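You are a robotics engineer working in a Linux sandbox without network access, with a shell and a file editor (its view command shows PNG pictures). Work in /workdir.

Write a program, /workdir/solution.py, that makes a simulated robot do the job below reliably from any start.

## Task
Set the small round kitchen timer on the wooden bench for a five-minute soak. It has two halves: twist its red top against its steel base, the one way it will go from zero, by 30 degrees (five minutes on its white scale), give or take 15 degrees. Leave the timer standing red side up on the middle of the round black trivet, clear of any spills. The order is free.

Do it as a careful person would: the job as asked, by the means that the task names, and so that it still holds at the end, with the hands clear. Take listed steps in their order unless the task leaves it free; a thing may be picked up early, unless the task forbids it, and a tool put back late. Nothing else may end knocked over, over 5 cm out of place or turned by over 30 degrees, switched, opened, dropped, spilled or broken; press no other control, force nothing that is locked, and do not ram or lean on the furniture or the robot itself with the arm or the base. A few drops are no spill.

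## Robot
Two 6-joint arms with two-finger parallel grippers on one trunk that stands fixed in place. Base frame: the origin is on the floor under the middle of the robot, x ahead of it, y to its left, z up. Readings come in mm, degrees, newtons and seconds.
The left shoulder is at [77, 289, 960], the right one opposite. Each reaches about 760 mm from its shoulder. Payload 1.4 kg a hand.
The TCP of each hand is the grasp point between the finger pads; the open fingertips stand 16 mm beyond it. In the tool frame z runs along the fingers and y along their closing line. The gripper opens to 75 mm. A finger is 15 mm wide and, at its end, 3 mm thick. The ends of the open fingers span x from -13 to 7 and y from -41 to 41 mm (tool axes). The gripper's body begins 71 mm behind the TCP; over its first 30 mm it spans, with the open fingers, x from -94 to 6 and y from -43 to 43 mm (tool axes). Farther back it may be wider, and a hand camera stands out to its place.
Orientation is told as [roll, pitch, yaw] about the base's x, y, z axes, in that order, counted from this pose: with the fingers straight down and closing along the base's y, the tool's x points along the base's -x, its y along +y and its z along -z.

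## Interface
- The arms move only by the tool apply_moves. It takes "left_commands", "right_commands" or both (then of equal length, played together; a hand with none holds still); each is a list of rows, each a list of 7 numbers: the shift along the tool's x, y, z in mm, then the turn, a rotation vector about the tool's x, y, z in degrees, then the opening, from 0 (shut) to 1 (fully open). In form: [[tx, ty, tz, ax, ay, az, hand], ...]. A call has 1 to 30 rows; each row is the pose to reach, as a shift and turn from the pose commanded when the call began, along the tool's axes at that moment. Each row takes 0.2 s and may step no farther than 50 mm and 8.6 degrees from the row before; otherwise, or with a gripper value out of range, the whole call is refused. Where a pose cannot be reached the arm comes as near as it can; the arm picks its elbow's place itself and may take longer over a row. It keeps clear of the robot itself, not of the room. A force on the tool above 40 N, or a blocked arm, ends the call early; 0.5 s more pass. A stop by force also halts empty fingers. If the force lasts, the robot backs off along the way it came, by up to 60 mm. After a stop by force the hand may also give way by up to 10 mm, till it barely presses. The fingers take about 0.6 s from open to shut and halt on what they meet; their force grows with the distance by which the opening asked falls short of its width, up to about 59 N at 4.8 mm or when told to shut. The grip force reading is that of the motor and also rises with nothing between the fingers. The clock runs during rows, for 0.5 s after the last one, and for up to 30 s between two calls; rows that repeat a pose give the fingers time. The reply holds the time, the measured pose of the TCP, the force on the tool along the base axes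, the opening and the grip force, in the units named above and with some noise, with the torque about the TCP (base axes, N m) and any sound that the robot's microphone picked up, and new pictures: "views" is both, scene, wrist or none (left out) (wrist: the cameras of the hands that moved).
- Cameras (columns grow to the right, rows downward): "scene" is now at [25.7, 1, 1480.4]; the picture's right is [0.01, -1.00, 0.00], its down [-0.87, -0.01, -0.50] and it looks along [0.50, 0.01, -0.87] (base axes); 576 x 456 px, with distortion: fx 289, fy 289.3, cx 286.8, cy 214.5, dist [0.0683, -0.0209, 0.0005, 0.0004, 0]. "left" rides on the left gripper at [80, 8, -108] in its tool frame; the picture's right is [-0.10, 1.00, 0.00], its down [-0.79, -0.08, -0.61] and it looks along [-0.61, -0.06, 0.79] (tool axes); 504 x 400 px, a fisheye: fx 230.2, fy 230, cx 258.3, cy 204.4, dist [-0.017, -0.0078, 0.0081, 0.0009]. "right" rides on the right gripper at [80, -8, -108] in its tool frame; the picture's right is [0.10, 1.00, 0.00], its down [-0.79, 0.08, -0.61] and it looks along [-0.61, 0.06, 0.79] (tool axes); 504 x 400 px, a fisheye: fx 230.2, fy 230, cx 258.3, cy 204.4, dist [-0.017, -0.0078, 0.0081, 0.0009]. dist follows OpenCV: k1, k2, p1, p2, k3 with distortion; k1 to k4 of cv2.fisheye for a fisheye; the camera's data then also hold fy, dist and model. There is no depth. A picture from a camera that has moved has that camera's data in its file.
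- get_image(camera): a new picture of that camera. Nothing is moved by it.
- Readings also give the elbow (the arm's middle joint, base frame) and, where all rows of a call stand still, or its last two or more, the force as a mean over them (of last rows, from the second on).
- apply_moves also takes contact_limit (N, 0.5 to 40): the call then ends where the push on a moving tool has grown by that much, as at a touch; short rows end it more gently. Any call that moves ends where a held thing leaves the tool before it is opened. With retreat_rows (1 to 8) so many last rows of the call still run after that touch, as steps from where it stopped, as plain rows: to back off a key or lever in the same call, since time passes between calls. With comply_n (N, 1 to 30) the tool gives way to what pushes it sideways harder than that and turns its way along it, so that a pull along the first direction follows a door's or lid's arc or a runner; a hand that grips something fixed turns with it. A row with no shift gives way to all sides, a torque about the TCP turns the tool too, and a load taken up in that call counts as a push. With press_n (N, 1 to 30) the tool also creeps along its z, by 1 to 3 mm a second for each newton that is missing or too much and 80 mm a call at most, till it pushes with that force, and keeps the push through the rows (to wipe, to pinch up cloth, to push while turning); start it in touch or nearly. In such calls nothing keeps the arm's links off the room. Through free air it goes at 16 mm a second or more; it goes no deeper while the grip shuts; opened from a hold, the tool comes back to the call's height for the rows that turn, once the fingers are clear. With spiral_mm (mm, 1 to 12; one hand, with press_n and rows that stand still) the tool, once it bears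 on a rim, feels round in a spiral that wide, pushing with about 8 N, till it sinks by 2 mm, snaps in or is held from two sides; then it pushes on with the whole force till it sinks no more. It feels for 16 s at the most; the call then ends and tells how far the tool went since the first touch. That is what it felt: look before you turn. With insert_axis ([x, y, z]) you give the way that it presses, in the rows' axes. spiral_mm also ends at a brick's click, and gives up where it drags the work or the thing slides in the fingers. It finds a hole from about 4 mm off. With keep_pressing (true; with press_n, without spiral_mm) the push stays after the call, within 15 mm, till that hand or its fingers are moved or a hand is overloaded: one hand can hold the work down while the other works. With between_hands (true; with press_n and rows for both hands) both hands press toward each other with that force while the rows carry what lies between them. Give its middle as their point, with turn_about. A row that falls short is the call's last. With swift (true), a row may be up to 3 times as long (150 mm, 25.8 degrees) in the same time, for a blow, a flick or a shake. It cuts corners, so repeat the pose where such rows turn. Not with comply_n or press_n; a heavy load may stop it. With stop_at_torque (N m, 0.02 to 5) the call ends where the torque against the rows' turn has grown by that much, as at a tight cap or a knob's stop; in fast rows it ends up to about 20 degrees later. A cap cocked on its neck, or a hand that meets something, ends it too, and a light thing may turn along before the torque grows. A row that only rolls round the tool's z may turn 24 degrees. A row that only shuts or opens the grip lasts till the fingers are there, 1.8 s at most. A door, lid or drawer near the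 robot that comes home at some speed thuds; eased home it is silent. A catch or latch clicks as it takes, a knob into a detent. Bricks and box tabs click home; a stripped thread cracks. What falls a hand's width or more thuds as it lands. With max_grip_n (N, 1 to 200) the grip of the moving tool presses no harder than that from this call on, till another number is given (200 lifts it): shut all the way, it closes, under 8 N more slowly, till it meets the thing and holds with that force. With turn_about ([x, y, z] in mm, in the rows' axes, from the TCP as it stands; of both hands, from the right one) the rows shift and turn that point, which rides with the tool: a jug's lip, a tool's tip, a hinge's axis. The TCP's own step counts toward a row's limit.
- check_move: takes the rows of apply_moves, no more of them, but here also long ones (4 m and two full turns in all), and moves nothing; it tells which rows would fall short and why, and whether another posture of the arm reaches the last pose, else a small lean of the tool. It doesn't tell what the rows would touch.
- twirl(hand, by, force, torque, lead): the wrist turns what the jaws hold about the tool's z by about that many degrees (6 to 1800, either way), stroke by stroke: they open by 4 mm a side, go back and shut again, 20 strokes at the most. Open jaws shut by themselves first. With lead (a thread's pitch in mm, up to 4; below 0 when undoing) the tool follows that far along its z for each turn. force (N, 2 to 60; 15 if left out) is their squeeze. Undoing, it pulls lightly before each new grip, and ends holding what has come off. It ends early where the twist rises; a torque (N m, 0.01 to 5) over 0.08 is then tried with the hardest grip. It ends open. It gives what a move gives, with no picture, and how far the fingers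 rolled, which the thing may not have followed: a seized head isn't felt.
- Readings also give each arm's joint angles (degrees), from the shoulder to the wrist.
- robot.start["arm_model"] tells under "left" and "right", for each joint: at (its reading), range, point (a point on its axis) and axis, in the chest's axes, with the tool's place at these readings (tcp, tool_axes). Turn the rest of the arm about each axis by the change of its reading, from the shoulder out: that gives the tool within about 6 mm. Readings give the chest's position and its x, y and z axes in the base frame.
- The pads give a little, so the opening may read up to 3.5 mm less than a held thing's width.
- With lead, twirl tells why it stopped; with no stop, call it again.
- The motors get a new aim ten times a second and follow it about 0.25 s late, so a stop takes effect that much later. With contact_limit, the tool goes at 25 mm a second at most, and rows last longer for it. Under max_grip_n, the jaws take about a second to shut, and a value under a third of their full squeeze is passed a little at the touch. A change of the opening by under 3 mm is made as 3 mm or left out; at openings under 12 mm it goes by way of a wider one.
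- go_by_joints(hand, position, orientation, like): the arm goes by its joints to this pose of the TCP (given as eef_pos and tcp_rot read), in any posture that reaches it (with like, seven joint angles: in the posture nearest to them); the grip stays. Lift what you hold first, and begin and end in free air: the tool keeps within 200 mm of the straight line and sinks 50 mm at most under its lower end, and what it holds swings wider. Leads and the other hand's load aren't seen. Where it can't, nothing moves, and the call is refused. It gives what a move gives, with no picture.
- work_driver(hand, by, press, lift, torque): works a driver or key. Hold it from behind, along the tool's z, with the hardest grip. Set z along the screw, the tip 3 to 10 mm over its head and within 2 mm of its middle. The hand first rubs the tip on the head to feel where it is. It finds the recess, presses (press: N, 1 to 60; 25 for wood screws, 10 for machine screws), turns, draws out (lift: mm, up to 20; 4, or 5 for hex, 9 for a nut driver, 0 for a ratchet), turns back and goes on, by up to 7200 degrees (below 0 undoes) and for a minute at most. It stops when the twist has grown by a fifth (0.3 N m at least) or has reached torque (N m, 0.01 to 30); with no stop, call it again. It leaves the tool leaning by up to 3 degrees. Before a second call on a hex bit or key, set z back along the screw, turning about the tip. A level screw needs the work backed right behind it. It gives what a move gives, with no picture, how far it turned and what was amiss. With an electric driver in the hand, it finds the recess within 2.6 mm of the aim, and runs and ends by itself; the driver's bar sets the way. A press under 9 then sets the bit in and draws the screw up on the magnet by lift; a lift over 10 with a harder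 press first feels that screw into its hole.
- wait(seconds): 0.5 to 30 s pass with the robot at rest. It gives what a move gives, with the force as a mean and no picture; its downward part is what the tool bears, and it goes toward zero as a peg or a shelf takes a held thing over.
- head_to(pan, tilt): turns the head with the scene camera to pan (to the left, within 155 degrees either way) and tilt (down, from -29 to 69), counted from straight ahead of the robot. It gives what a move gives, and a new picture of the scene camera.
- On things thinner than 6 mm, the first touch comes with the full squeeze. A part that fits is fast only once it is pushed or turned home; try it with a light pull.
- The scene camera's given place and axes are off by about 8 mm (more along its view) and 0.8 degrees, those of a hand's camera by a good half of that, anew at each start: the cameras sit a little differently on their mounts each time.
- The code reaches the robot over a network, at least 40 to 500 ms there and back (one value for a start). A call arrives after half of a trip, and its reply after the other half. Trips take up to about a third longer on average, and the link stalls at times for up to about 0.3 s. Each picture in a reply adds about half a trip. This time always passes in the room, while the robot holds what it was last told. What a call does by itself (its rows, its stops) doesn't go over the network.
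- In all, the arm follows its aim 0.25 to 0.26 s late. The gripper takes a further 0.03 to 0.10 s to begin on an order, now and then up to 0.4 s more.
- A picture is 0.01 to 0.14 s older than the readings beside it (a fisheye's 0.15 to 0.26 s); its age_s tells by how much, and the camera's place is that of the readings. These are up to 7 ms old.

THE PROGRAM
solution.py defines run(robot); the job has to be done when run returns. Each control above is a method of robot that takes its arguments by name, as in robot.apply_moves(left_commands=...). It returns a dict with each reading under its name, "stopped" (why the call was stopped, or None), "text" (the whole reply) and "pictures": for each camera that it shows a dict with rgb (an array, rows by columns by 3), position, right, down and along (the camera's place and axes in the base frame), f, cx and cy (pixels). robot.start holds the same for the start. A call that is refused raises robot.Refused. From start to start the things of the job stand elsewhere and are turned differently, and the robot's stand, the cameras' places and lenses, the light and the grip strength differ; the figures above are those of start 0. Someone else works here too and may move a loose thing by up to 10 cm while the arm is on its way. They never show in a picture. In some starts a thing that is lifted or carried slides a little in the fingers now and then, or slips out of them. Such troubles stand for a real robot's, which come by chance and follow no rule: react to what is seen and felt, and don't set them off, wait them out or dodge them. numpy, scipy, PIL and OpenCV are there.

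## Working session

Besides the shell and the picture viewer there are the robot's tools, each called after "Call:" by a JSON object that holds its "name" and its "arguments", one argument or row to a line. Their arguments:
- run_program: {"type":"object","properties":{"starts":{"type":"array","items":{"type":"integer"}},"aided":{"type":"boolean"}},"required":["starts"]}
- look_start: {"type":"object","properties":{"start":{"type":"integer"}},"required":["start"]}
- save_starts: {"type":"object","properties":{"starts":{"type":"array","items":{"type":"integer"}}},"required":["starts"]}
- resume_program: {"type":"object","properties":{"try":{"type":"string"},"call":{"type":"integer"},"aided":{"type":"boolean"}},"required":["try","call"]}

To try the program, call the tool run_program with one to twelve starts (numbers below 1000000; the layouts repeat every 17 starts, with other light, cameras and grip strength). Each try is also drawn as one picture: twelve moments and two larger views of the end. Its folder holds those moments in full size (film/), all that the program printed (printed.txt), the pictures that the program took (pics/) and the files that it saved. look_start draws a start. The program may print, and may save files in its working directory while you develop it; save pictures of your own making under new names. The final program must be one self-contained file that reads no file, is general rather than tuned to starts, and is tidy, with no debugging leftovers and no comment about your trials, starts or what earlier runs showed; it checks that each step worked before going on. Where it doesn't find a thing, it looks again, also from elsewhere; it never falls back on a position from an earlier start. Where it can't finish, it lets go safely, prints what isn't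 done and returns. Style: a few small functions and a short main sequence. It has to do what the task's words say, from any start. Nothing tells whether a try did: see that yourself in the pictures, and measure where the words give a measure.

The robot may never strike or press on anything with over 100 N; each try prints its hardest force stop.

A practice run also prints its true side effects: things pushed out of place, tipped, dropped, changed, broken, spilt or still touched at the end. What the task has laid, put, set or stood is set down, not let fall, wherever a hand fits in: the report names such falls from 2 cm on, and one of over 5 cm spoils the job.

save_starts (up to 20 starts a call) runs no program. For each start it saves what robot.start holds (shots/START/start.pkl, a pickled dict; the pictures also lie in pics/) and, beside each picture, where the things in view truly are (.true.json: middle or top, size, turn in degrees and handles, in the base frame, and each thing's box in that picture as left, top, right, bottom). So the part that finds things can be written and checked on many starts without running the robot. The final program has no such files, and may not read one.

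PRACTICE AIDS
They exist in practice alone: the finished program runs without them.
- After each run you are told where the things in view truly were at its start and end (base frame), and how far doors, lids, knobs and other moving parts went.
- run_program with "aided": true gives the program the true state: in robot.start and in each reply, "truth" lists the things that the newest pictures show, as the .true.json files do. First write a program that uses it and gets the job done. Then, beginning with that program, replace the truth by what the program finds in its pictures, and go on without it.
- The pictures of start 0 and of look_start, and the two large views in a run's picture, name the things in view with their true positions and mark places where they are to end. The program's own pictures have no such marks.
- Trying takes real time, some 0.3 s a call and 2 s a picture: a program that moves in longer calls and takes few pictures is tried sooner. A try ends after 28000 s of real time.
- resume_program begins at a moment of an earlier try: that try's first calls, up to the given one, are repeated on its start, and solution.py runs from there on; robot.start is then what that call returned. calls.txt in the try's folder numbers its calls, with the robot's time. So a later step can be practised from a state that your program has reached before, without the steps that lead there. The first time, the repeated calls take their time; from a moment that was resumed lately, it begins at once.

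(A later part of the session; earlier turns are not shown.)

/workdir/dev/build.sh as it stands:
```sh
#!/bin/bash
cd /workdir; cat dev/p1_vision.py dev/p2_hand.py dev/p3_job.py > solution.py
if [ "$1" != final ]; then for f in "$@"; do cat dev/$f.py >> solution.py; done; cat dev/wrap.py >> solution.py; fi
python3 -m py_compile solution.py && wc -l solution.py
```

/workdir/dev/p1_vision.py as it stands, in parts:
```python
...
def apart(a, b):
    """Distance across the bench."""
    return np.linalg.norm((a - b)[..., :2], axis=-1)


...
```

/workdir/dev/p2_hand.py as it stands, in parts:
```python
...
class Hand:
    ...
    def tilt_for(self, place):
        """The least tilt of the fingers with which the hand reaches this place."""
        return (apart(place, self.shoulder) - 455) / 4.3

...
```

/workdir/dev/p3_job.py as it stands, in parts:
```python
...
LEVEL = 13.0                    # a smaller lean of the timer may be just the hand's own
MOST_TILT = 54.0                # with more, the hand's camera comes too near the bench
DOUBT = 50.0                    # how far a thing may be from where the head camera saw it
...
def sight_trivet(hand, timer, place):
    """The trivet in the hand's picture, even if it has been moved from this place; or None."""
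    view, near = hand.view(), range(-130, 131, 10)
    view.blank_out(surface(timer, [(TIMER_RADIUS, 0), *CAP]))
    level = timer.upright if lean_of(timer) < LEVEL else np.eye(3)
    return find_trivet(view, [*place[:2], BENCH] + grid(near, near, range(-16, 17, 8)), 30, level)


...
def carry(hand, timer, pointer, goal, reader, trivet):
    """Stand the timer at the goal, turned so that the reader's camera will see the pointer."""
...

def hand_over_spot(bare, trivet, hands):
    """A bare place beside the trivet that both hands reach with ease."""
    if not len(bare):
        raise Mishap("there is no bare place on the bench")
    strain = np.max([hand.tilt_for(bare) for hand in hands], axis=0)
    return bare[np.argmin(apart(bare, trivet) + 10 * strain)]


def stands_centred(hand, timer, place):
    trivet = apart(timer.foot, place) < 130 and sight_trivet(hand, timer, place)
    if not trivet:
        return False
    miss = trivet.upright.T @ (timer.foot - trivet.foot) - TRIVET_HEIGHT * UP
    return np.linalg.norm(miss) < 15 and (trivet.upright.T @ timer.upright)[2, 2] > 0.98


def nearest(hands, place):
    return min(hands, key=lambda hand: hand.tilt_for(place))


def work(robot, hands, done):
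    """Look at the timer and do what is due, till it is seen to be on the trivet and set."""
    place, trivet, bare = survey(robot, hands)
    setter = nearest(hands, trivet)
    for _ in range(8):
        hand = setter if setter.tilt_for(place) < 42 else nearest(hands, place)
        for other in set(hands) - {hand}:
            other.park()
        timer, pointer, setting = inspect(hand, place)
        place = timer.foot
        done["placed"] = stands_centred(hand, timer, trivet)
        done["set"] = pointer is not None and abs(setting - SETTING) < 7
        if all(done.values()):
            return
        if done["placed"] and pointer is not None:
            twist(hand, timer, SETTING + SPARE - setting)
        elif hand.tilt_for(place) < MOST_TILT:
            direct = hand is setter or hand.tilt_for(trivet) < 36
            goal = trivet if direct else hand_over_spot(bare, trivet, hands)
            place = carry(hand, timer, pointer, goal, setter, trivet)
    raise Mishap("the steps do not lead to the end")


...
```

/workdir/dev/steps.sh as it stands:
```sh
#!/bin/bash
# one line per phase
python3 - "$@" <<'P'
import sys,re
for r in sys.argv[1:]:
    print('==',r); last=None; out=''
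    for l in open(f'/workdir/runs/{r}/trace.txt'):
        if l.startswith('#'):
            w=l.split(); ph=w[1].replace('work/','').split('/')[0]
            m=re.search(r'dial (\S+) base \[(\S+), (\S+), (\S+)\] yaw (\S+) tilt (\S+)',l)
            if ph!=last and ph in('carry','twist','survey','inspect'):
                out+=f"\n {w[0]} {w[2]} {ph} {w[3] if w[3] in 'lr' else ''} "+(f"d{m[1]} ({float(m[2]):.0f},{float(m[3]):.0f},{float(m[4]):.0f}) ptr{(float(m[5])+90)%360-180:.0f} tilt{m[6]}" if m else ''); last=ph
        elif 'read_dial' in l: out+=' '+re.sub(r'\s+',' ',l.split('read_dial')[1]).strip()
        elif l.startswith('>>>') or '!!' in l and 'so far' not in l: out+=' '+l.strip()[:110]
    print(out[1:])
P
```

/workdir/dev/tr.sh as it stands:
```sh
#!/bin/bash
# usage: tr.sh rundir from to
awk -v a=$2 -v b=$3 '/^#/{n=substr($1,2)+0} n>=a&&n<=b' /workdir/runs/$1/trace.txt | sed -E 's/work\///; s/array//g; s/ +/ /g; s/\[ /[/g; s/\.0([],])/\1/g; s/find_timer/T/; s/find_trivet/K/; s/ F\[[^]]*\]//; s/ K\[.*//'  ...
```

```bash
cd /workdir; dev/steps.sh 016_start24 | head -40; dev/tr.sh 016_start24 0 50 | head -70
```

```text
== 016_start24
 #1 t2.5 survey l d0.0 (630,198,757) ptr-152 tilt0
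 #4 t11.6 inspect l d0.0 (630,198,757) ptr-152 tilt0 [207.1 1.7]
 #6 t15.1 carry l d0.0 (630,198,757) ptr-152 tilt0
 #24 t41.9 inspect l d0.0 (555,120,757) ptr-139 tilt0 None [-139.4 1.2]
 #26 t47.6 carry l d0.0 (555,120,757) ptr-139 tilt0
 #43 t71.8 inspect l d0.0 (550,122,757) ptr-139 tilt0 None [-139.1 1.4]
 #45 t78.0 carry l d0.0 (550,122,757) ptr-139 tilt0
 #62 t102.4 inspect l d0.0 (550,122,757) ptr-139 tilt0 None [-139.8 0.8]
 #64 t108.5 carry l d0.0 (550,122,757) ptr-139 tilt0
 #81 t132.9 inspect l d0.2 (552,121,757) ptr-139 tilt0 None [-139. 1.6]
 #83 t139.0 carry l d0.2 (552,121,757) ptr-139 tilt0
 #99 t162.2 inspect l d0.4 (548,121,757) ptr-139 tilt0 None [-140.2 0.9]
 #101 t168.3 carry l d0.4 (548,121,757) ptr-139 tilt0
 #119 t194.1 inspect l d0.2 (552,121,757) ptr-139 tilt0 None [-139.4 1.3]
 #121 t200.3 carry l d0.2 (552,121,757) ptr-139 tilt0
 #138 t224.7 inspect l d0.1 (550,122,757) ptr-139 tilt0 None [-139.8 1. ]
 #140 t230.8 carry l d0.1 (550,122,757) ptr-139 tilt0 >>> Trouble: the steps do not lead to the end
 #157 t255.2 survey l d0.0 (551,121,757) ptr-139 tilt0
 #162 t266.6 inspect l d0.0 (551,121,757) ptr-139 tilt0 None [-139.3 1.1]
 #165 t274.5 carry l d0.0 (551,121,757) ptr-139 tilt0
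 #182 t299.3 inspect l d0.0 (551,121,757) ptr-139 tilt0 None [-139.4 0.7]
 #184 t305.4 carry l d0.0 (551,121,757) ptr-139 tilt0
 #201 t329.7 inspect l d0.0 (549,122,757) ptr-139 tilt0 None [-139.2 0.9]
 #203 t335.9 carry l d0.0 (549,122,757) ptr-139 tilt0
 #219 t359.2 inspect l d0.2 (551,121,757) ptr-139 tilt0 None [-139.4 1. ]
 #221 t365.4 carry l d0.2 (551,121,757) ptr-139 tilt0
 #243 t397.5 inspect l d0.0 (549,122,757) ptr-139 tilt0 None [-139.4 1.2]
 #245 t403.7 carry l d0.0 (549,122,757) ptr-139 tilt0
 #263 t429.6 inspect l d0.0 (550,122,757) ptr-139 tilt0 None [-138.9 1.4]
 #265 t435.7 carry l d0.0 (550,122,757) ptr-139 tilt0
 #282 t460.2 inspect l d0.0 (550,122,757) ptr-139 tilt0 None [-139.9 0.7]
 #284 t466.4 carry l d0.0 (550,122,757) ptr-139 tilt0
 #300 t489.3 inspect l d0.3 (550,121,757) ptr-139 tilt0 None [-139.3 1.2]
 #302 t495.5 carry l d0.3 (550,121,757) ptr-139 tilt0 >>> Trouble: the steps do not lead to the end
 #319 t519.4 survey l d0.0 (548,122,757) ptr-139 tilt0
 #324 t530.7 inspect l d0.0 (548,122,757) ptr-139 tilt0 None [-139.2 1.4]
 #327 t538.5 carry l d0.0 (548,122,757) ptr-139 tilt0
 #344 t563.2 inspect l d0.0 (550,122,757) ptr-139 tilt0 None [-139.3 1.2]
 #346 t569.3 carry l d0.0 (550,122,757) ptr-139 tilt0

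#1 survey/park t2.5 l p[300.1 381.1 997.4] r[0.4 0.6 0.2] lag[0.1 1.1 -2.6] w75.0 dial 0.0 base [630, 198, 757] yaw -62.0 tilt 0
#2 survey/park t6.0 r p[299.1 -381.1 1000.3] r[-0.7 -0.1 -0.1] lag[-0.9 -1.1 0.3] w75.0 dial 0.0 base [630, 198, 757] yaw -62.0 tilt 0
#3 survey/overviews t7.4 dial 0.0 base [630, 198, 757] yaw -62.0 tilt 0 | T (([661.8, 205.4, 740. ]), ([-0.7, 0.2])) | K (([569.2, -62.7, 740.1]), ([0.9, -1.4]))
#4 inspect/hover t11.6 l p[659.5 204.3 888. ] r[-0.1 -42.8 -9.1] lag[-2.3 -1.1 4. ] w75.0 dial 0.0 base [630, 198, 757] yaw -62.0 tilt 0 | T (([634.8, 194.9, 745.1]), ([-1.9, -3.2]))
#5 inspect/hover t13.3 l p[633.3 198.1 848.2] r[-1.4 -37.4 -9.4] lag[1.6 1.4 4.2] w75.0 dial 0.0 base [630, 198, 757] yaw -62.0 tilt 0 | T (([632.7, 194.4, 745.9]), ([-1.7, -2.6])) | read_dial [207.1 1.7]
#6 carry/grasp/hover t15.1 l p[629.9 194.1 848.5] r[-0.5 -37. -21.5] lag[-0.4 -1.9 3.7] w75.0 dial 0.0 base [630, 198, 757] yaw -62.0 tilt 0 | T (([634.1, 197.3, 745.8]), ([-1.9, -2.6]))
#7 carry/grasp t16.7 l p[631.8 200.2 839.1] r[-1.2 -37. -21.4] lag[1.5 -1.9 8.1] w75.0 dial 0.0 base [630, 198, 757] yaw -62.0 tilt 0 | T (([632.8, 197.9, 745.4]), ([-1.9, -2.3]))
#8 carry/grasp t18.6 l p[630.4 201.2 812.9] r[-1.2 -37. -21.5] lag[1.8 -0.8 9.7] w75.0 dial 0.0 base [630, 198, 757] yaw -62.0 tilt 0 | T (([632.3, 198.2, 746.6]), ([-2.4, -3. ]))
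#9 carry/grasp t20.2 l p[629.8 200.8 800.1] r[-1.2 -37. -21.5] lag[2.1 -0.5 9.4] w75.0 dial 0.0 base [630, 198, 757] yaw -62.0 tilt 0 | T (([631.7, 198.2, 746.5]), ([-2.2, -2.8]))
#10 carry/grasp/set_opening t22.0 l p[629.7 200. 799. ] r[-1.2 -37.1 -21.6] lag[2. -1.3 8.3] w60.7 dial 0.1 base [630, 198, 757] yaw -62.0 tilt 0
#11 carry/lift t23.6 l p[617.4 202.1 804.2] r[-2.2 -33.6 -21. ] lag[-10.3 0.8 -21.5] w60.7 dial 0.3 base [615, 201, 761] yaw -62.0 tilt 4
#12 carry/lift t24.9 l p[618.2 202.1 832.4] r[-2.3 -33.3 -21. ] lag[-9.5 0.8 -23.1] w60.7 dial 0.3 base [615, 201, 789] yaw -62.0 tilt 4
#13 carry/travel t26.5 l p[585.6 163.3 838. ] r[-0.9 -35.1 -15.3] lag[-7.6 3.1 -18.3] w60.7 dial 0.3 base [585, 165, 796] yaw -56.0 tilt 2
#14 carry/travel t28.4 l p[548.8 119.3 836. ] r[-0.3 -37.1 -8.8] lag[-7.9 2.4 -16.3] w60.7 dial 0.3 base [551, 123, 794] yaw -49.0 tilt 2
#15 carry/set_down t30.0 l p[550.5 118.8 831.5] r[-0.6 -38.4 -8.6] lag[-6.6 1.2 -5.8] w60.7 dial 0.3 base [553, 122, 790] yaw -49.0 tilt 2
#16 carry/set_down t31.6 l p[549.7 120.1 819.1] r[-0.7 -38.7 -8.4] lag[-6. 1.3 -3.2] w60.7 dial 0.3 base [553, 122, 778] yaw -49.0 tilt 3
#17 carry/set_down t32.9 l p[550. 119.3 806.7] r[-0.8 -38.8 -8.4] lag[-5.2 0.6 -1.5] w60.7 dial 0.3 base [553, 122, 765] yaw -49.0 tilt 3
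#18 carry/set_down t34.1 l p[549.1 120.5 801.2] r[-0.7 -38.7 -8.4] lag[-5.2 1.1 -2. ] w60.7 dial 0.3 base [552, 122, 760] yaw -49.0 tilt 3
#19 carry/set_down t35.2 l p[550.5 119.1 799.5] r[-0.9 -39.1 -8.4] lag[-3.9 0.2 1.3] w60.7 dial 0.1 base [554, 122, 759] yaw -49.0 tilt 3
#20 carry/set_down t36.3 l p[552.9 119.1 799.8] r[-1.1 -40. -8.1] lag[-0.2 -0.7 6.6] w60.7 dial -0.0 base [557, 121, 759] yaw -49.0 tilt 4
#21 carry/set_down/let_go t37.2 l p[552.7 119. 800.5] r[-1.2 -40. -8.2] lag[-0.2 -0.1 0.7] w60.7 dial -0.0 base [557, 121, 759] yaw -49.0 tilt 4
#22 set_down/let_go/set_opening t38.4 l p[552.7 119.1 800.4] r[-1.1 -40. -8.1] lag[-0.2 0. 0.6] w74.6 dial 0.0 base [555, 120, 757] yaw -49.0 tilt 0
#23 carry/set_down/let_go t40.1 l p[549.9 119.4 850.9] r[-0.8 -39. -8.4] lag[-2.8 0.3 -9.5] w74.6 dial 0.0 base [555, 120, 757] yaw -49.0 tilt 0
#24 inspect/hover t41.9 l p[552.4 118.6 847.7] r[0.1 -30.5 -19.8] lag[-0.5 -0.5 2.9] w74.6 dial 0.0 base [555, 120, 757] yaw -49.0 tilt 0 | T (([557.5, 115.9, 744.8]), ([-2.4, -1.8])) | read_dial None
#25 inspect/hover t44.8 l p[556.7 119. 847.9] r[-4. -29.9 28. ] lag[0.8 0.8 4.2] w74.6 dial 0.0 base [555, 120, 757] yaw -49.0 tilt 0 | T (([555.4, 113.2, 743. ]), ([-1.4, -2.2])) | read_dial [-139.4 1.2]
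#26 carry/grasp/hover t47.6 l p[551.5 113.9 838.2] r[-0.6 -26.7 -20. ] lag[-1.8 -0.7 -3.7] w74.6 dial 0.0 base [555, 120, 757] yaw -49.0 tilt 0 | T (([557.7, 115.7, 744.6]), ([-2.7, -1.9]))
#27 carry/grasp t49.0 l p[554.3 119.8 838.1] r[-2. -26.9 -19.6] lag[-2.2 -0.7 0.9] w74.6 dial 0.0 base [555, 120, 757] yaw -49.0 tilt 0 | T (([557.3, 115.7, 744.7]), ([-2.6, -1.8]))
#28 carry/grasp t50.9 l p[559.7 118.1 816.3] r[-2. -27.9 -19.6] lag[2.2 -1.4 6.6] w74.6 dial 0.0 base [555, 120, 757] yaw -49.0 tilt 0 | T (([556.6, 117.5, 744.6]), ([-2.6, -1.8]))
#29 carry/grasp t52.5 l p[555.3 119.5 799.8] r[-2. -28. -19.6] lag[2.5 -1.8 7.9] w74.6 dial 0.0 base [555, 120, 757] yaw -49.0 tilt 0 | T (([556.6, 117.4, 744.9]), ([-3. , -2.2]))
#30 carry/grasp/set_opening t54.3 l p[555.3 119.7 798.6] r[-2.1 -28.1 -19.5] lag[2.5 -1.6 6.7] w60.4 dial 0.0 base [555, 120, 757] yaw -49.0 tilt 0
#31 carry/lift t55.8 l p[542.6 124.3 805.7] r[-2.1 -24.3 -19.5] lag[-10.2 3. -21.2] w60.4 dial 0.0 base [540, 126, 763] yaw -49.0 tilt 4
#32 carry/lift t57.1 l p[544.7 123.7 835.2] r[-2.1 -24.5 -19.5] lag[-8.1 2.4 -19.6] w60.4 dial 0.0 base [542, 125, 793] yaw -49.0 tilt 4
#33 carry/travel t58.5 l p[552.5 119.6 839.8] r[-2.1 -28.7 -19.6] lag[-4.7 2. -13.4] w60.4 dial 0.0 base [553, 121, 797] yaw -49.0 tilt 0
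#34 carry/set_down t60.1 l p[546.3 121.1 824. ] r[-2. -28.4 -19.7] lag[-7.6 3.1 -14.2] w60.4 dial 0.0 base [547, 123, 781] yaw -49.0 tilt 0
#35 carry/set_down t61.7 l p[552.4 119. 822.8] r[-2. -29.9 -19.7] lag[-4.3 2.1 -0.4] w60.4 dial 0.0 base [554, 121, 781] yaw -49.0 tilt 2
#36 carry/set_down t63.2 l p[549.9 120.4 808. ] r[-2.1 -30. -19.6] lag[-3.6 2.5 -0.2] w60.4 dial 0.0 base [551, 122, 766] yaw -49.0 tilt 2
#37 carry/set_down t64.4 l p[549. 119.7 803.3] r[-2. -30. -19.7] lag[-3.7 2.2 0.1] w60.4 dial 0.0 base [551, 122, 761] yaw -49.0 tilt 2
#38 carry/set_down t65.5 l p[550.1 120.7 799.7] r[-2.1 -30.1 -19.6] lag[-2.8 2.9 1.5] w60.4 dial -0.0 base [552, 122, 758] yaw -49.0 tilt 2
#39 carry/set_down t66.7 l p[549.4 119.5 799.4] r[-2. -30.1 -19.7] lag[-2.6 2.4 6.2] w60.4 dial -0.0 base [552, 122, 758] yaw -49.0 tilt 2
#40 carry/set_down/let_go t67.6 l p[549.3 120. 800.2] r[-2. -30. -19.7] lag[-0.1 0.5 0.8] w60.4 dial 0.0 base [551, 122, 758] yaw -49.0 tilt 2
#41 set_down/let_go/set_opening t68.8 l p[549.5 120.4 800.2] r[-2. -30. -19.6] lag[0.1 0.9 0.8] w75.0 dial 0.0 base [550, 122, 757] yaw -49.0 tilt 0
#42 carry/set_down/let_go t70.5 l p[545.3 121.2 849.8] r[-2. -28.8 -19.7] lag[-4.2 0.8 -10.4] w75.0 dial 0.0 base [550, 122, 757] yaw -49.0 tilt 0
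#43 inspect/hover t71.8 l p[551.5 119.1 850.7] r[-0.4 -30.4 -20. ] lag[2.1 -0.4 6.3] w75.0 dial 0.0 base [550, 122, 757] yaw -49.0 tilt 0 | T (([552. , 115.2, 744.7]), ([-2.6, -2.2])) | read_dial None
#44 inspect/hover t74.9 l p[549.6 119.1 847.2] r[-4.5 -30. 30.9] lag[-0.4 1.4 3.6] w75.0 dial 0.0 base [550, 122, 757] yaw -49.0 tilt 0 | T (([550.1, 114.9, 742.8]), ([-1.3, -2.1])) | read_dial [-139.1 1.4]
#45 carry/grasp/hover t78.0 l p[545.7 116.9 837. ] r[-0.3 -26.5 -19.8] lag[-2.4 0.7 -4.7] w75.0 dial 0.0 base [550, 122, 757] yaw -49.0 tilt 0 | T (([552.5, 117.6, 744.8]), ([-2.4, -1.9]))
#46 carry/grasp t79.4 l p[549.8 120.7 837.7] r[-1.9 -27.1 -19.5] lag[-2.2 -0. -0.7] w75.0 dial 0.0 base [550, 122, 757] yaw -49.0 tilt 0 | T (([552. , 117.8, 744.9]), ([-2.7, -1.7]))
#47 carry/grasp t81.3 l p[554.1 119.5 819. ] r[-1.9 -28.2 -19.5] lag[1.9 -1.4 7.5] w75.0 dial 0.0 base [550, 122, 757] yaw -49.0 tilt 0 | T (([551.3, 118.9, 744.5]), ([-2.5, -1.7]))
#48 carry/grasp t83.0 l p[550.2 121. 799.3] r[-1.9 -28.3 -19.5] lag[2.5 -1.7 8.3] w75.0 dial 0.0 base [550, 122, 757] yaw -49.0 tilt 0 | T (([551.4, 119.2, 744.7]), ([-3.1, -2.2]))
#49 carry/grasp/set_opening t84.8 l p[550.1 121.2 799.1] r[-2.1 -28.3 -19.6] lag[2.4 -1.5 8.1] w60.4 dial 0.1 base [550, 122, 757] yaw -49.0 tilt 0
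#50 carry/lift t86.3 l p[536.7 126. 806.3] r[-2. -24.6 -19.7] lag[-11. 3.3 -19.7] w60.4 dial 0.0 base [533, 128, 763] yaw -49.0 tilt 4
```

View /workdir/runs/016_start24/film.png

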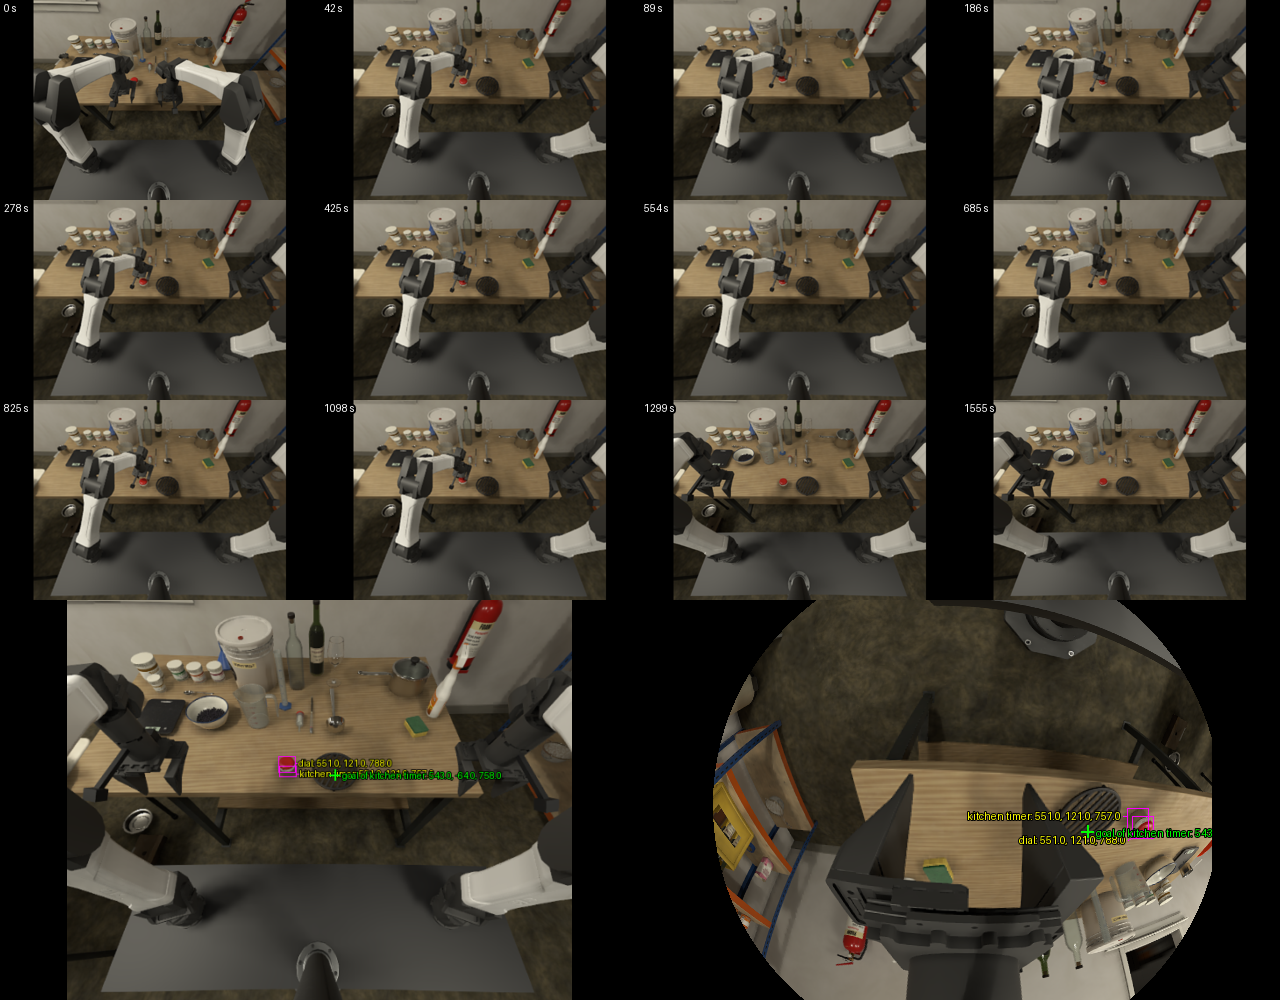

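```bash
cd /workdir; python3 - <<'P'
p='dev/p3_job.py'; s=open(p).read()
a=s.index('def hand_over_spot'); b=s.index('def stands_centred')
s=s[:a]+'''def nearest(hands, place):
    return min(hands, key=lambda hand: hand.tilt_for(place))


def plan(hands, place, trivet, bare):
    """The hand to take the timer, and its goal: the trivet, or a place that both hands reach."""
    def strain(hand):
        return max(hand.tilt_for(place), hand.tilt_for(trivet))

    carrier = min(hands, key=strain)
    shared = np.max([hand.tilt_for(bare) for hand in hands], axis=0)
    easier = shared < strain(carrier) - 8
    if strain(carrier) < EASY_TILT or not easier.any():
        return carrier, trivet
    return nearest(hands, place), bare[easier][np.argmin((apart(bare, trivet) + 10 * shared)[easier])]


'''+s[b:]
a=s.index('def nearest(hands, place):', s.index('def stands_centred')); b=s.index('def work')
s=s[:a]+s[b:]
s=s.replace('''    setter = nearest(hands, trivet)
    for _ in range(8):
        hand = setter if setter.tilt_for(place) < 42 else nearest(hands, place)
''','''    for _ in range(8):
        hand, goal = plan(hands, place, trivet, bare)
''')
s=s.replace('''            direct = hand is setter or hand.tilt_for(trivet) < 36
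            goal = trivet if direct else hand_over_spot(bare, trivet, hands)
            place = carry(hand, timer, pointer, goal, setter, trivet)
''','''            place = carry(hand, timer, pointer, goal, nearest(hands, trivet), trivet)
''')
s=s.replace('''MOST_TILT = 54.0 ''','''EASY_TILT = 38.0                # a hand that needs more may leave the timer to the other one
MOST_TILT = 54.0 ''')
open(p,'w').write(s)
P
sed -i 's/grid(near, near, range(-16, 17, 8)), 30, level)/grid(near, near, range(-16, 17, 8)), 27, level)/' dev/p3_job.py
dev/build.sh; cat dev/left.py
```

```text
700 solution.py


# ======== development: the left hand does everything, two twists at most
def nearest(hands, place): return hands[0]
class _Stop(Exception): pass
_twist, _tw, _run0 = twist, [0], run
def twist(*a):
    _twist(*a); _tw[0] += 1
    if _tw[0] >= 2: inspect(a[0], a[1].foot); raise _Stop
def run(robot):
    try: _run0(robot)
    except _Stop: pass
```

Call:
{"name": "run_program", "arguments": {
  "starts": [24],
  "aided": true
}}

```text
start 24: the program ran to its end; ended at 89 s after 47 calls; force stops 0; side effects: none; picture: runs/017_start24/film.png
truly, at the start (base frame, mm): dial middle [630.0, 198.0, 788.0], turned to 0.0 degrees (shut 0.0, open 355.0); kitchen timer middle [630.0, 198.0, 757.0], turned -62.0 degrees; trivet top [543.0, -64.0, 758.0], turned 154.0 degrees; trivet middle [543.0, -64.0, 749.0], turned 154.0 degrees
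truly, at the end (base frame, mm): dial middle [551.0, -73.0, 806.0], turned to 31.8 degrees (shut 0.0, open 355.0); kitchen timer middle [551.0, -73.0, 775.0], turned -76.0 degrees; trivet top [543.0, -64.0, 758.0], turned 154.0 degrees
truly, parts that move: dial turns from 0 (shut) to 355 (open) degrees: 0 at the start, 0 to 33.3 on the way, 31.8 at the end
The timer is set to five minutes and stands on the middle of the trivet.
```

```bash
cd /workdir; dev/tr.sh 017_start24 11 47 260 | head -60
```

```text
#11 carry/lift t23.6 l p[660.7 178. 805.9] r[-1.8 -50.7 -21.5] lag[-10.5 -0. -22.4] w60.7 dial 0.0 base [659, 175, 759] yaw -62.0 tilt 4
#12 carry/lift t25.1 l p[660.1 178.7 831.1] r[-2.2 -49.8 -21.2] lag[-11.1 0.7 -28.5] w60.7 dial 0.0 base [658, 176, 784] yaw -62.0 tilt 5
#13 carry/lift t26.1 l p[659.1 178.7 835.4] r[-2.2 -49.6 -21.2] lag[-12.1 0.7 -30.3] w60.7 dial 0.0 base [657, 177, 788] yaw -62.0 tilt 5
#14 carry/travel t27.9 l p[640.2 121. 841.9] r[-1.2 -50.8 -25.5] lag[-8.5 3.3 -24.2] w60.7 dial 0.0 base [639, 122, 795] yaw -65.0 tilt 3
#15 carry/travel t29.6 l p[613.4 59.2 836.7] r[-1.2 -51.6 -28.3] lag[-9.3 4.6 -23.8] w60.7 dial 0.0 base [614, 61, 790] yaw -68.0 tilt 3
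#16 carry/travel t31.5 l p[591.6 0.2 841.6] r[-1.2 -53.6 -31.6] lag[-9.3 7.2 -19. ] w60.7 dial 0.0 base [594, 3, 796] yaw -71.0 tilt 0
#17 carry/travel t33.7 l p[571.7 -65.5 845.2] r[-0.5 -55. -35.2] lag[-6.8 4.5 -11. ] w60.7 dial 0.0 base [576, -63, 799] yaw -75.0 tilt 1 | T (([570. , -64.1, 790.1]), ([-0.9, -1.2])) | K (([543.3, -68.8, 745.9]), ([-2.2, -1.6]))
#18 carry/centre_over/travel t35.4 l p[543.9 -66.7 823.8] r[0.1 -53.5 -36. ] lag[-6.8 6.2 -23.8] w60.7 dial 0.0 base [547, -63, 777] yaw -75.0 tilt 1 | T (([542.3, -64.9, 768.3]), ([0.3, 0. ])) | K (([542.4, -70.5, 747.4]), ([-2. , -1.2]))
#19 carry/set_down t36.8 l p[543.8 -68.4 824.5] r[0.3 -53.9 -36. ] lag[-6.5 7. -18.1] w60.7 dial 0.0 base [548, -64, 778] yaw -75.0 tilt 1
#20 carry/set_down t38.0 l p[544.1 -72.1 826.7] r[0.3 -54.7 -36.1] lag[-5.9 5.8 -10.9] w60.7 dial 0.0 base [548, -69, 780] yaw -75.0 tilt 1
#21 carry/set_down t39.1 l p[544.6 -72.9 826.4] r[0.2 -55.1 -36.1] lag[-4.9 4.5 -6.2] w60.7 dial 0.0 base [549, -69, 780] yaw -75.0 tilt 2
#22 carry/set_down t40.2 l p[544. -71.9 822.1] r[0.2 -55.2 -36. ] lag[-4.4 4.3 -5.5] w60.7 dial 0.0 base [549, -69, 776] yaw -75.0 tilt 2
#23 carry/set_down t41.4 l p[544.8 -73.1 822.1] r[0.2 -55.8 -36. ] lag[-3.2 2.8 -0.5] w60.7 dial -0.0 base [550, -70, 776] yaw -75.0 tilt 2
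#24 carry/set_down t42.5 l p[547.2 -74.7 822.7] r[-0.1 -57.5 -35.7] lag[0.5 -0.3 5.1] w60.7 dial -0.0 base [553, -73, 777] yaw -75.0 tilt 4
#25 carry/set_down/let_go t43.5 l p[547.5 -74.3 823.1] r[-0.1 -57.5 -35.7] lag[0.3 0.4 0.4] w60.7 dial -0.0 base [553, -73, 777] yaw -75.0 tilt 4
#26 set_down/let_go/set_opening t44.6 l p[547.4 -74.4 823. ] r[-0.1 -57.5 -35.7] lag[0.2 0.3 0.3] w74.6 dial 0.0 base [551, -72, 775] yaw -75.0 tilt 0
#27 carry/set_down/let_go t46.3 l p[546.5 -70.6 870. ] r[0. -56.3 -35.6] lag[-0.9 3.8 -13. ] w74.6 dial 0.0 base [551, -72, 775] yaw -75.0 tilt 0
#28 park t50.7 l p[298.9 378.6 999.4] r[-0.3 -0.3 0.1] lag[-1.1 -1.4 -0.6] w74.6 dial 0.0 base [551, -72, 775] yaw -75.0 tilt 0
#29 inspect/hover t54.6 r p[546.6 -76.4 916.6] r[0.3 -30. 24.4] lag[-0.6 -1.7 3.9] w75.0 dial 0.0 base [551, -72, 775] yaw -75.0 tilt 0 | T (([549.7, -80.6, 750.5]), ([-1.5, 1. ]))
#30 inspect/hover t56.6 r p[551.9 -78.6 857.6] r[-0.7 -30.5 24.5] lag[1.3 0.5 8.2] w75.0 dial 0.0 base [551, -72, 775] yaw -75.0 tilt 0 | T (([551.9, -79.8, 751.4]), ([-2.2, 0.9])) | read_dial [-164.1 -0.6] | K (([541.4, -73.9, 731.1]), ([-3.6, 1.9]))
#31 twist/grasp/hover t58.8 r p[552.7 -77.1 854.3] r[-1.4 -24.7 41.6] lag[-0. 0.6 4. ] w75.0 dial 0.0 base [551, -72, 775] yaw -75.0 tilt 0 | T (([552.2, -79.2, 753.1]), ([-1.4, 0.8]))
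#32 twist/grasp t60.4 r p[554.5 -76.1 846. ] r[-0.7 -24.9 41.9] lag[1.1 1.5 7.9] w75.0 dial 0.0 base [551, -72, 775] yaw -75.0 tilt 0 | T (([552.3, -79.3, 753.2]), ([-1.6, 1. ]))
#33 twist/grasp t62.3 r p[555.1 -76.6 819.9] r[-0.7 -25.1 41.9] lag[2.8 2.4 8.6] w75.0 dial 0.0 base [551, -72, 775] yaw -75.0 tilt 0 | T (([553.2, -78. , 753.1]), ([-1.8, 0.8]))
#34 twist/grasp t63.9 r p[553.5 -77.5 807.8] r[-0.8 -25.1 41.9] lag[2.4 1.1 9.4] w75.0 dial 0.0 base [551, -72, 775] yaw -75.0 tilt 0 | T (([553.4, -77.6, 753.3]), ([-2. , 0.6]))
#35 twist/grasp/set_opening t65.8 r p[553. -77.2 806.7] r[-0.7 -25. 41.9] lag[1.9 1.4 8.3] w60.5 dial 0.0 base [551, -72, 775] yaw -75.0 tilt 0
#36 twist t68.7 r p[549.9 -77.6 804.7] r[-0.7 -24.5 42. ] lag[49.9 24.5 64.2] w60.5 dial 0.1 base [551, -73, 775] yaw -75.0 tilt 0
#37 twist t71.9 r p[550. -78.1 805. ] r[-2.5 -25.3 8.8] lag[50. 24. 64.5] w60.5 dial 33.3 base [551, -73, 775] yaw -75.0 tilt 0
#38 twist t74.8 r p[552.1 -77.5 807.6] r[-2.3 -25.9 8.4] lag[-0.9 -0.3 0.9] w60.5 dial 33.3 base [551, -73, 775] yaw -76.0 tilt 0
#39 twist/let_go t75.8 r p[552.2 -77.6 807.8] r[-2.4 -25.9 8.5] lag[0.1 -0.1 0.2] w60.5 dial 33.2 base [551, -73, 775] yaw -76.0 tilt 0
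#40 twist/let_go/set_opening t76.7 r p[552.1 -77.3 807.6] r[-2.4 -25.9 8.5] lag[0. 0.2 0. ] w74.6 dial 33.1 base [551, -73, 775] yaw -76.0 tilt 0
#41 twist/let_go t78.5 r p[549.5 -77.9 855.8] r[-2.8 -24.7 8.8] lag[-2.6 -0.6 -11.8] w74.6 dial 32.9 base [551, -73, 775] yaw -76.0 tilt 0
#42 inspect/hover t80.3 r p[550. -79. 842.9] r[-0.3 -29.1 23.9] lag[-1.9 0.8 -7.5] w74.6 dial 32.7 base [551, -73, 775] yaw -76.0 tilt 0 | T (([552.7, -80. , 752.5]), ([-2.1, 0.9])) | read_dial [-165.2 32.5] | K (([542.2, -73.1, 732.1]), ([-3.6, 2.2]))
#43 survey/park/let_go t81.5 r p[549.5 -78.5 842.2] r[-0.4 -29. 23.9] lag[-0.5 0.5 -0.7] w74.6 dial 32.6 base [551, -73, 775] yaw -76.0 tilt 0
#44 park/let_go/set_opening t82.4 r p[549.5 -78.5 842.3] r[-0.3 -29. 23.9] lag[-0.5 0.5 -0.6] w74.6 dial 32.5 base [551, -73, 775] yaw -76.0 tilt 0
#45 survey/park/let_go t83.9 r p[548.1 -78.9 890.3] r[-0.4 -28. 24. ] lag[-1.4 -0.4 -12. ] w74.6 dial 32.3 base [551, -73, 775] yaw -76.0 tilt 0
#46 survey/park t87.6 r p[300.9 -379.4 995.9] r[0.4 0.4 0.2] lag[0.9 0.6 -4.1] w74.6 dial 32.0 base [551, -73, 775] yaw -76.0 tilt 0
#47 survey/overviews t88.8 dial 31.9 base [551, -73, 775] yaw -76.0 tilt 0 | T (([597.3, -73.6, 740. ]), ([-0.3, -2.2])) | K (([569.5, -62.7, 740.1]), ([1.2, -1.8])) |>>> The timer is set to five minutes and stands on the middle of the trivet.
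```

Call:
{"name": "run_program", "arguments": {
  "starts": [29,30,31,32,33,34,35,36,37,38,39,40],
  "aided": true
}}

```text
start 29: the program ran to its end; ended at 152 s after 78 calls; force stops 0; side effects: none; picture: runs/018_start29/film.png
truly, at the start (base frame, mm): dial middle [572.0, 48.0, 788.0], turned to 0.0 degrees (shut 0.0, open 355.0); kitchen timer middle [572.0, 48.0, 757.0], turned -43.0 degrees; trivet top [484.0, -170.0, 758.0], turned -26.0 degrees; trivet middle [484.0, -170.0, 749.0], turned -26.0 degrees
truly, at the end (base frame, mm): dial middle [492.0, -167.0, 806.0], turned to 31.8 degrees (shut 0.0, open 355.0); kitchen timer middle [492.0, -167.0, 775.0], turned -74.0 degrees; trivet top [484.0, -170.0, 758.0], turned -26.0 degrees; trivet middle [484.0, -170.0, 749.0], turned -26.0 degrees
truly, parts that move: dial turns from 0 (shut) to 355 (open) degrees: 0 at the start, 0 to 32.9 on the way, 31.8 at the end
Trouble: the timer is not between the fingers
Trouble: the fingers do not get round the timer
The timer is set to five minutes and stands on the middle of the trivet.

start 30: the program ran to its end; ended at 94 s after 53 calls; force stops 0; side effects: none; picture: runs/018_start30/film.png
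truly, at the start (base frame, mm): dial middle [558.0, -19.0, 788.0], turned to 0.0 degrees (shut 0.0, open 355.0); kitchen timer middle [558.0, -19.0, 757.0], turned -25.0 degrees; trivet top [553.0, -224.0, 758.0], turned -176.0 degrees; trivet middle [553.0, -224.0, 749.0], turned -176.0 degrees
truly, at the end (base frame, mm): dial middle [554.0, -229.0, 806.0], turned to 32.5 degrees (shut 0.0, open 355.0); kitchen timer middle [554.0, -229.0, 775.0], turned -115.0 degrees; trivet top [553.0, -224.0, 758.0], turned -176.0 degrees; trivet middle [553.0, -224.0, 749.0], turned -176.0 degrees
truly, parts that move: dial turns from 0 (shut) to 355 (open) degrees: 0 at the start, 0 to 33.9 on the way, 32.5 at the end
The timer is set to five minutes and stands on the middle of the trivet.

start 31: the program ran to its end; ended at 136 s after 72 calls; force stops 0; side effects: none; picture: runs/018_start31/film.png
truly, at the start (base frame, mm): dial middle [589.0, 265.0, 788.0], turned to 0.0 degrees (shut 0.0, open 355.0); kitchen timer middle [589.0, 265.0, 757.0], turned 105.0 degrees; trivet top [543.0, -51.0, 758.0], turned 22.0 degrees; trivet middle [543.0, -51.0, 749.0], turned 22.0 degrees; measuring jug middle [780.0, 260.0, 812.0], turned -90.0 degrees
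truly, at the end (base frame, mm): dial middle [550.0, -46.0, 806.0], turned to 32.7 degrees (shut 0.0, open 355.0); kitchen timer middle [550.0, -46.0, 775.0], turned -126.0 degrees; trivet top [543.0, -51.0, 758.0], turned 22.0 degrees
truly, parts that move: dial turns from 0 (shut) to 355 (open) degrees: 0 at the start, 0 to 34.5 on the way, 32.7 at the end; kitchen scale tare button slides from 0 (shut) to 2 (open) mm: -0 at the start, -0 to -0 on the way, -0 at the end
The timer is set to five minutes and stands on the middle of the trivet.

start 32: the program ran to its end; ended at 153 s after 77 calls; force stops 0; side effects: none; picture: runs/018_start32/film.png
truly, at the start (base frame, mm): dial middle [532.0, 205.0, 788.0], turned to 0.0 degrees (shut 0.0, open 355.0); kitchen timer middle [532.0, 205.0, 757.0], turned -78.0 degrees; trivet top [544.0, 13.0, 758.0], turned -133.0 degrees; trivet middle [544.0, 13.0, 749.0], turned -133.0 degrees
truly, at the end (base frame, mm): dial middle [553.0, 15.0, 806.0], turned to 22.0 degrees (shut 0.0, open 355.0); kitchen timer middle [553.0, 15.0, 775.0], turned -90.0 degrees; trivet top [544.0, 13.0, 758.0], turned -133.0 degrees
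truly, parts that move: dial turns from 0 (shut) to 355 (open) degrees: 0 at the start, 0 to 34.6 on the way, 22 at the end; kitchen scale tare button slides from 0 (shut) to 2 (open) mm: -0 at the start, -0 to -0 on the way, -0 at the end
The timer is set to five minutes and stands on the middle of the trivet.

start 33: the program ran to its end; ended at 91 s after 44 calls; force stops 0; side effects: none; picture: runs/018_start33/film.png
truly, at the start (base frame, mm): dial middle [486.0, 108.0, 788.0], turned to 0.0 degrees (shut 0.0, open 355.0); kitchen timer middle [486.0, 108.0, 757.0], turned 129.0 degrees; trivet top [517.0, -138.0, 758.0], turned -160.0 degrees; trivet middle [517.0, -138.0, 749.0], turned -160.0 degrees
truly, at the end (base frame, mm): dial middle [526.0, -140.0, 806.0], turned to 31.9 degrees (shut 0.0, open 355.0); kitchen timer middle [526.0, -140.0, 775.0], turned -172.0 degrees; trivet top [517.0, -138.0, 758.0], turned -160.0 degrees; trivet middle [517.0, -138.0, 749.0], turned -160.0 degrees
truly, parts that move: dial turns from 0 (shut) to 355 (open) degrees: 0 at the start, 0 to 33.8 on the way, 31.9 at the end
The timer is set to five minutes and stands on the middle of the trivet.

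start 34: the program ran to its end; ended at 138 s after 60 calls; force stops 0; side effects: none; picture: runs/018_start34/film.png
truly, at the start (base frame, mm): dial middle [380.0, 21.0, 788.0], turned to 0.0 degrees (shut 0.0, open 355.0); kitchen timer middle [380.0, 21.0, 757.0], turned 91.0 degrees; trivet top [484.0, -146.0, 758.0], turned -77.0 degrees; trivet middle [484.0, -146.0, 749.0], turned -77.0 degrees; ladle middle [790.0, -170.0, 784.0], turned -178.0 degrees; hydrometer middle [775.0, -68.0, 747.0], turned 90.0 degrees
truly, at the end (base frame, mm): dial middle [491.0, -146.0, 806.0], turned to 27.1 degrees (shut 0.0, open 355.0); kitchen timer middle [491.0, -146.0, 775.0], turned 170.0 degrees; trivet top [484.0, -146.0, 758.0], turned -77.0 degrees; trivet middle [484.0, -146.0, 749.0], turned -77.0 degrees
truly, parts that move: dial turns from 0 (shut) to 355 (open) degrees: 0 at the start, 0 to 29.1 on the way, 27.1 at the end
Trouble: the timer is not between the fingers
The timer is set to five minutes and stands on the middle of the trivet.

start 35: the program ran to its end; ended at 117 s after 62 calls; force stops 0; side effects: none; picture: runs/018_start35/film.png
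truly, at the start (base frame, mm): dial middle [603.0, 133.0, 788.0], turned to 0.0 degrees (shut 0.0, open 355.0); kitchen timer middle [603.0, 133.0, 757.0], turned -163.0 degrees; trivet top [551.0, -78.0, 758.0], turned 29.0 degrees; trivet middle [551.0, -78.0, 749.0], turned 29.0 degrees
truly, at the end (base frame, mm): dial middle [549.0, -82.0, 806.0], turned to 32.2 degrees (shut 0.0, open 355.0); kitchen timer middle [549.0, -82.0, 775.0], turned -127.0 degrees; trivet top [551.0, -78.0, 758.0], turned 28.0 degrees
truly, parts that move: dial turns from 0 (shut) to 355 (open) degrees: 0 at the start, 0 to 33.8 on the way, 32.2 at the end
Trouble: the timer is not between the fingers
The timer is set to five minutes and stands on the middle of the trivet.

start 36: the program ran to its end; ended at 289 s after 161 calls; force stops 0; side effects: none; picture: runs/018_start36/film.png
truly, at the start (base frame, mm): dial middle [523.0, 65.0, 788.0], turned to 0.0 degrees (shut 0.0, open 355.0); kitchen timer middle [523.0, 65.0, 757.0], turned -103.0 degrees; trivet top [485.0, -115.0, 758.0], turned -148.0 degrees; trivet middle [485.0, -115.0, 749.0], turned -148.0 degrees
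truly, at the end (base frame, mm): dial middle [543.0, 52.0, 788.0], turned to 0.5 degrees (shut 0.0, open 355.0); kitchen timer middle [543.0, 52.0, 757.0], turned -99.0 degrees; trivet top [485.0, -115.0, 758.0], turned -148.0 degrees; trivet middle [485.0, -115.0, 749.0], turned -148.0 degrees
truly, parts that move: dial turns from 0 (shut) to 355 (open) degrees: 0 at the start, 0 to 2.1 on the way, 0.5 at the end
Trouble: the trivet is not where it was seen
Trouble: the fingers do not get round the timer
Trouble: the trivet is not where it was seen
Trouble: the fingers do not get round the timer
Trouble: the trivet is not where it was seen
Trouble: the trivet is not where it was seen
Not done: the timer is not seen to be set or placed

start 37: the program ran to its end; ended at 158 s after 87 calls; force stops 0; side effects: none; picture: runs/018_start37/film.png
truly, at the start (base frame, mm): dial middle [610.0, 210.0, 788.0], turned to 0.0 degrees (shut 0.0, open 355.0); kitchen timer middle [610.0, 210.0, 757.0], turned 65.0 degrees; trivet top [535.0, -89.0, 758.0], turned 126.0 degrees; trivet middle [535.0, -89.0, 749.0], turned 126.0 degrees; measuring jug middle [780.0, 210.0, 812.0], turned -90.0 degrees
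truly, at the end (base frame, mm): dial middle [540.0, -90.0, 806.0], turned to 31.4 degrees (shut 0.0, open 355.0); kitchen timer middle [540.0, -90.0, 775.0], turned -156.0 degrees; trivet top [535.0, -89.0, 758.0], turned 126.0 degrees; trivet middle [535.0, -89.0, 749.0], turned 126.0 degrees
truly, parts that move: dial turns from 0 (shut) to 355 (open) degrees: 0 at the start, 0 to 33.2 on the way, 31.4 at the end; kitchen scale tare button slides from 0 (shut) to 2 (open) mm: -0 at the start, -0 to -0 on the way, -0 at the end
Trouble: the timer is not between the fingers
The timer is set to five minutes and stands on the middle of the trivet.

start 38: the program ran to its end; ended at 132 s after 55 calls; force stops 0; side effects: none; picture: runs/018_start38/film.png
truly, at the start (base frame, mm): dial middle [601.0, 188.0, 788.0], turned to 0.0 degrees (shut 0.0, open 355.0); kitchen timer middle [601.0, 188.0, 757.0], turned -166.0 degrees; trivet top [434.0, -11.0, 758.0], turned -98.0 degrees; trivet middle [434.0, -11.0, 749.0], turned -98.0 degrees; ladle middle [790.0, -70.0, 784.0], turned -178.0 degrees; hydrometer middle [775.0, 32.0, 747.0], turned 90.0 degrees
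truly, at the end (base frame, mm): dial middle [436.0, -13.0, 806.0], turned to 32.2 degrees (shut 0.0, open 355.0); kitchen timer middle [436.0, -13.0, 775.0], turned -125.0 degrees; trivet top [434.0, -11.0, 758.0], turned -98.0 degrees
truly, parts that move: dial turns from 0 (shut) to 355 (open) degrees: 0 at the start, 0 to 34.4 on the way, 32.2 at the end
Trouble: the timer has been moved
The timer is set to five minutes and stands on the middle of the trivet.

start 39: the program ran to its end; ended at 141 s after 79 calls; force stops 0; side effects: none; picture: runs/018_start39/film.png
truly, at the start (base frame, mm): dial middle [558.0, 174.0, 788.0], turned to 0.0 degrees (shut 0.0, open 355.0); kitchen timer middle [558.0, 174.0, 757.0], turned -170.0 degrees; trivet top [494.0, -147.0, 758.0], turned 130.0 degrees; trivet middle [494.0, -147.0, 749.0], turned 130.0 degrees
truly, at the end (base frame, mm): dial middle [493.0, -150.0, 806.0], turned to 31.1 degrees (shut 0.0, open 355.0); kitchen timer middle [493.0, -150.0, 775.0], turned -71.0 degrees; trivet top [494.0, -147.0, 758.0], turned 130.0 degrees; trivet middle [494.0, -147.0, 749.0], turned 130.0 degrees
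truly, parts that move: dial turns from 0 (shut) to 355 (open) degrees: 0 at the start, 0 to 32.3 on the way, 31.1 at the end
Trouble: the timer is not between the fingers
The timer is set to five minutes and stands on the middle of the trivet.

start 40: the program ran to its end; ended at 82 s after 45 calls; force stops 0; side effects: none; picture: runs/018_start40/film.png
truly, at the start (base frame, mm): dial middle [469.0, 175.0, 788.0], turned to 0.0 degrees (shut 0.0, open 355.0); kitchen timer middle [469.0, 175.0, 757.0], turned -49.0 degrees; trivet top [527.0, -54.0, 758.0], turned 178.0 degrees; trivet middle [527.0, -54.0, 749.0], turned 178.0 degrees
truly, at the end (base frame, mm): dial middle [536.0, -59.0, 806.0], turned to 31.3 degrees (shut 0.0, open 355.0); kitchen timer middle [536.0, -59.0, 775.0], turned -66.0 degrees; trivet top [527.0, -54.0, 758.0], turned 178.0 degrees
truly, parts that move: dial turns from 0 (shut) to 355 (open) degrees: 0 at the start, 0 to 32.4 on the way, 31.3 at the end
The timer is set to five minutes and stands on the middle of the trivet.
```

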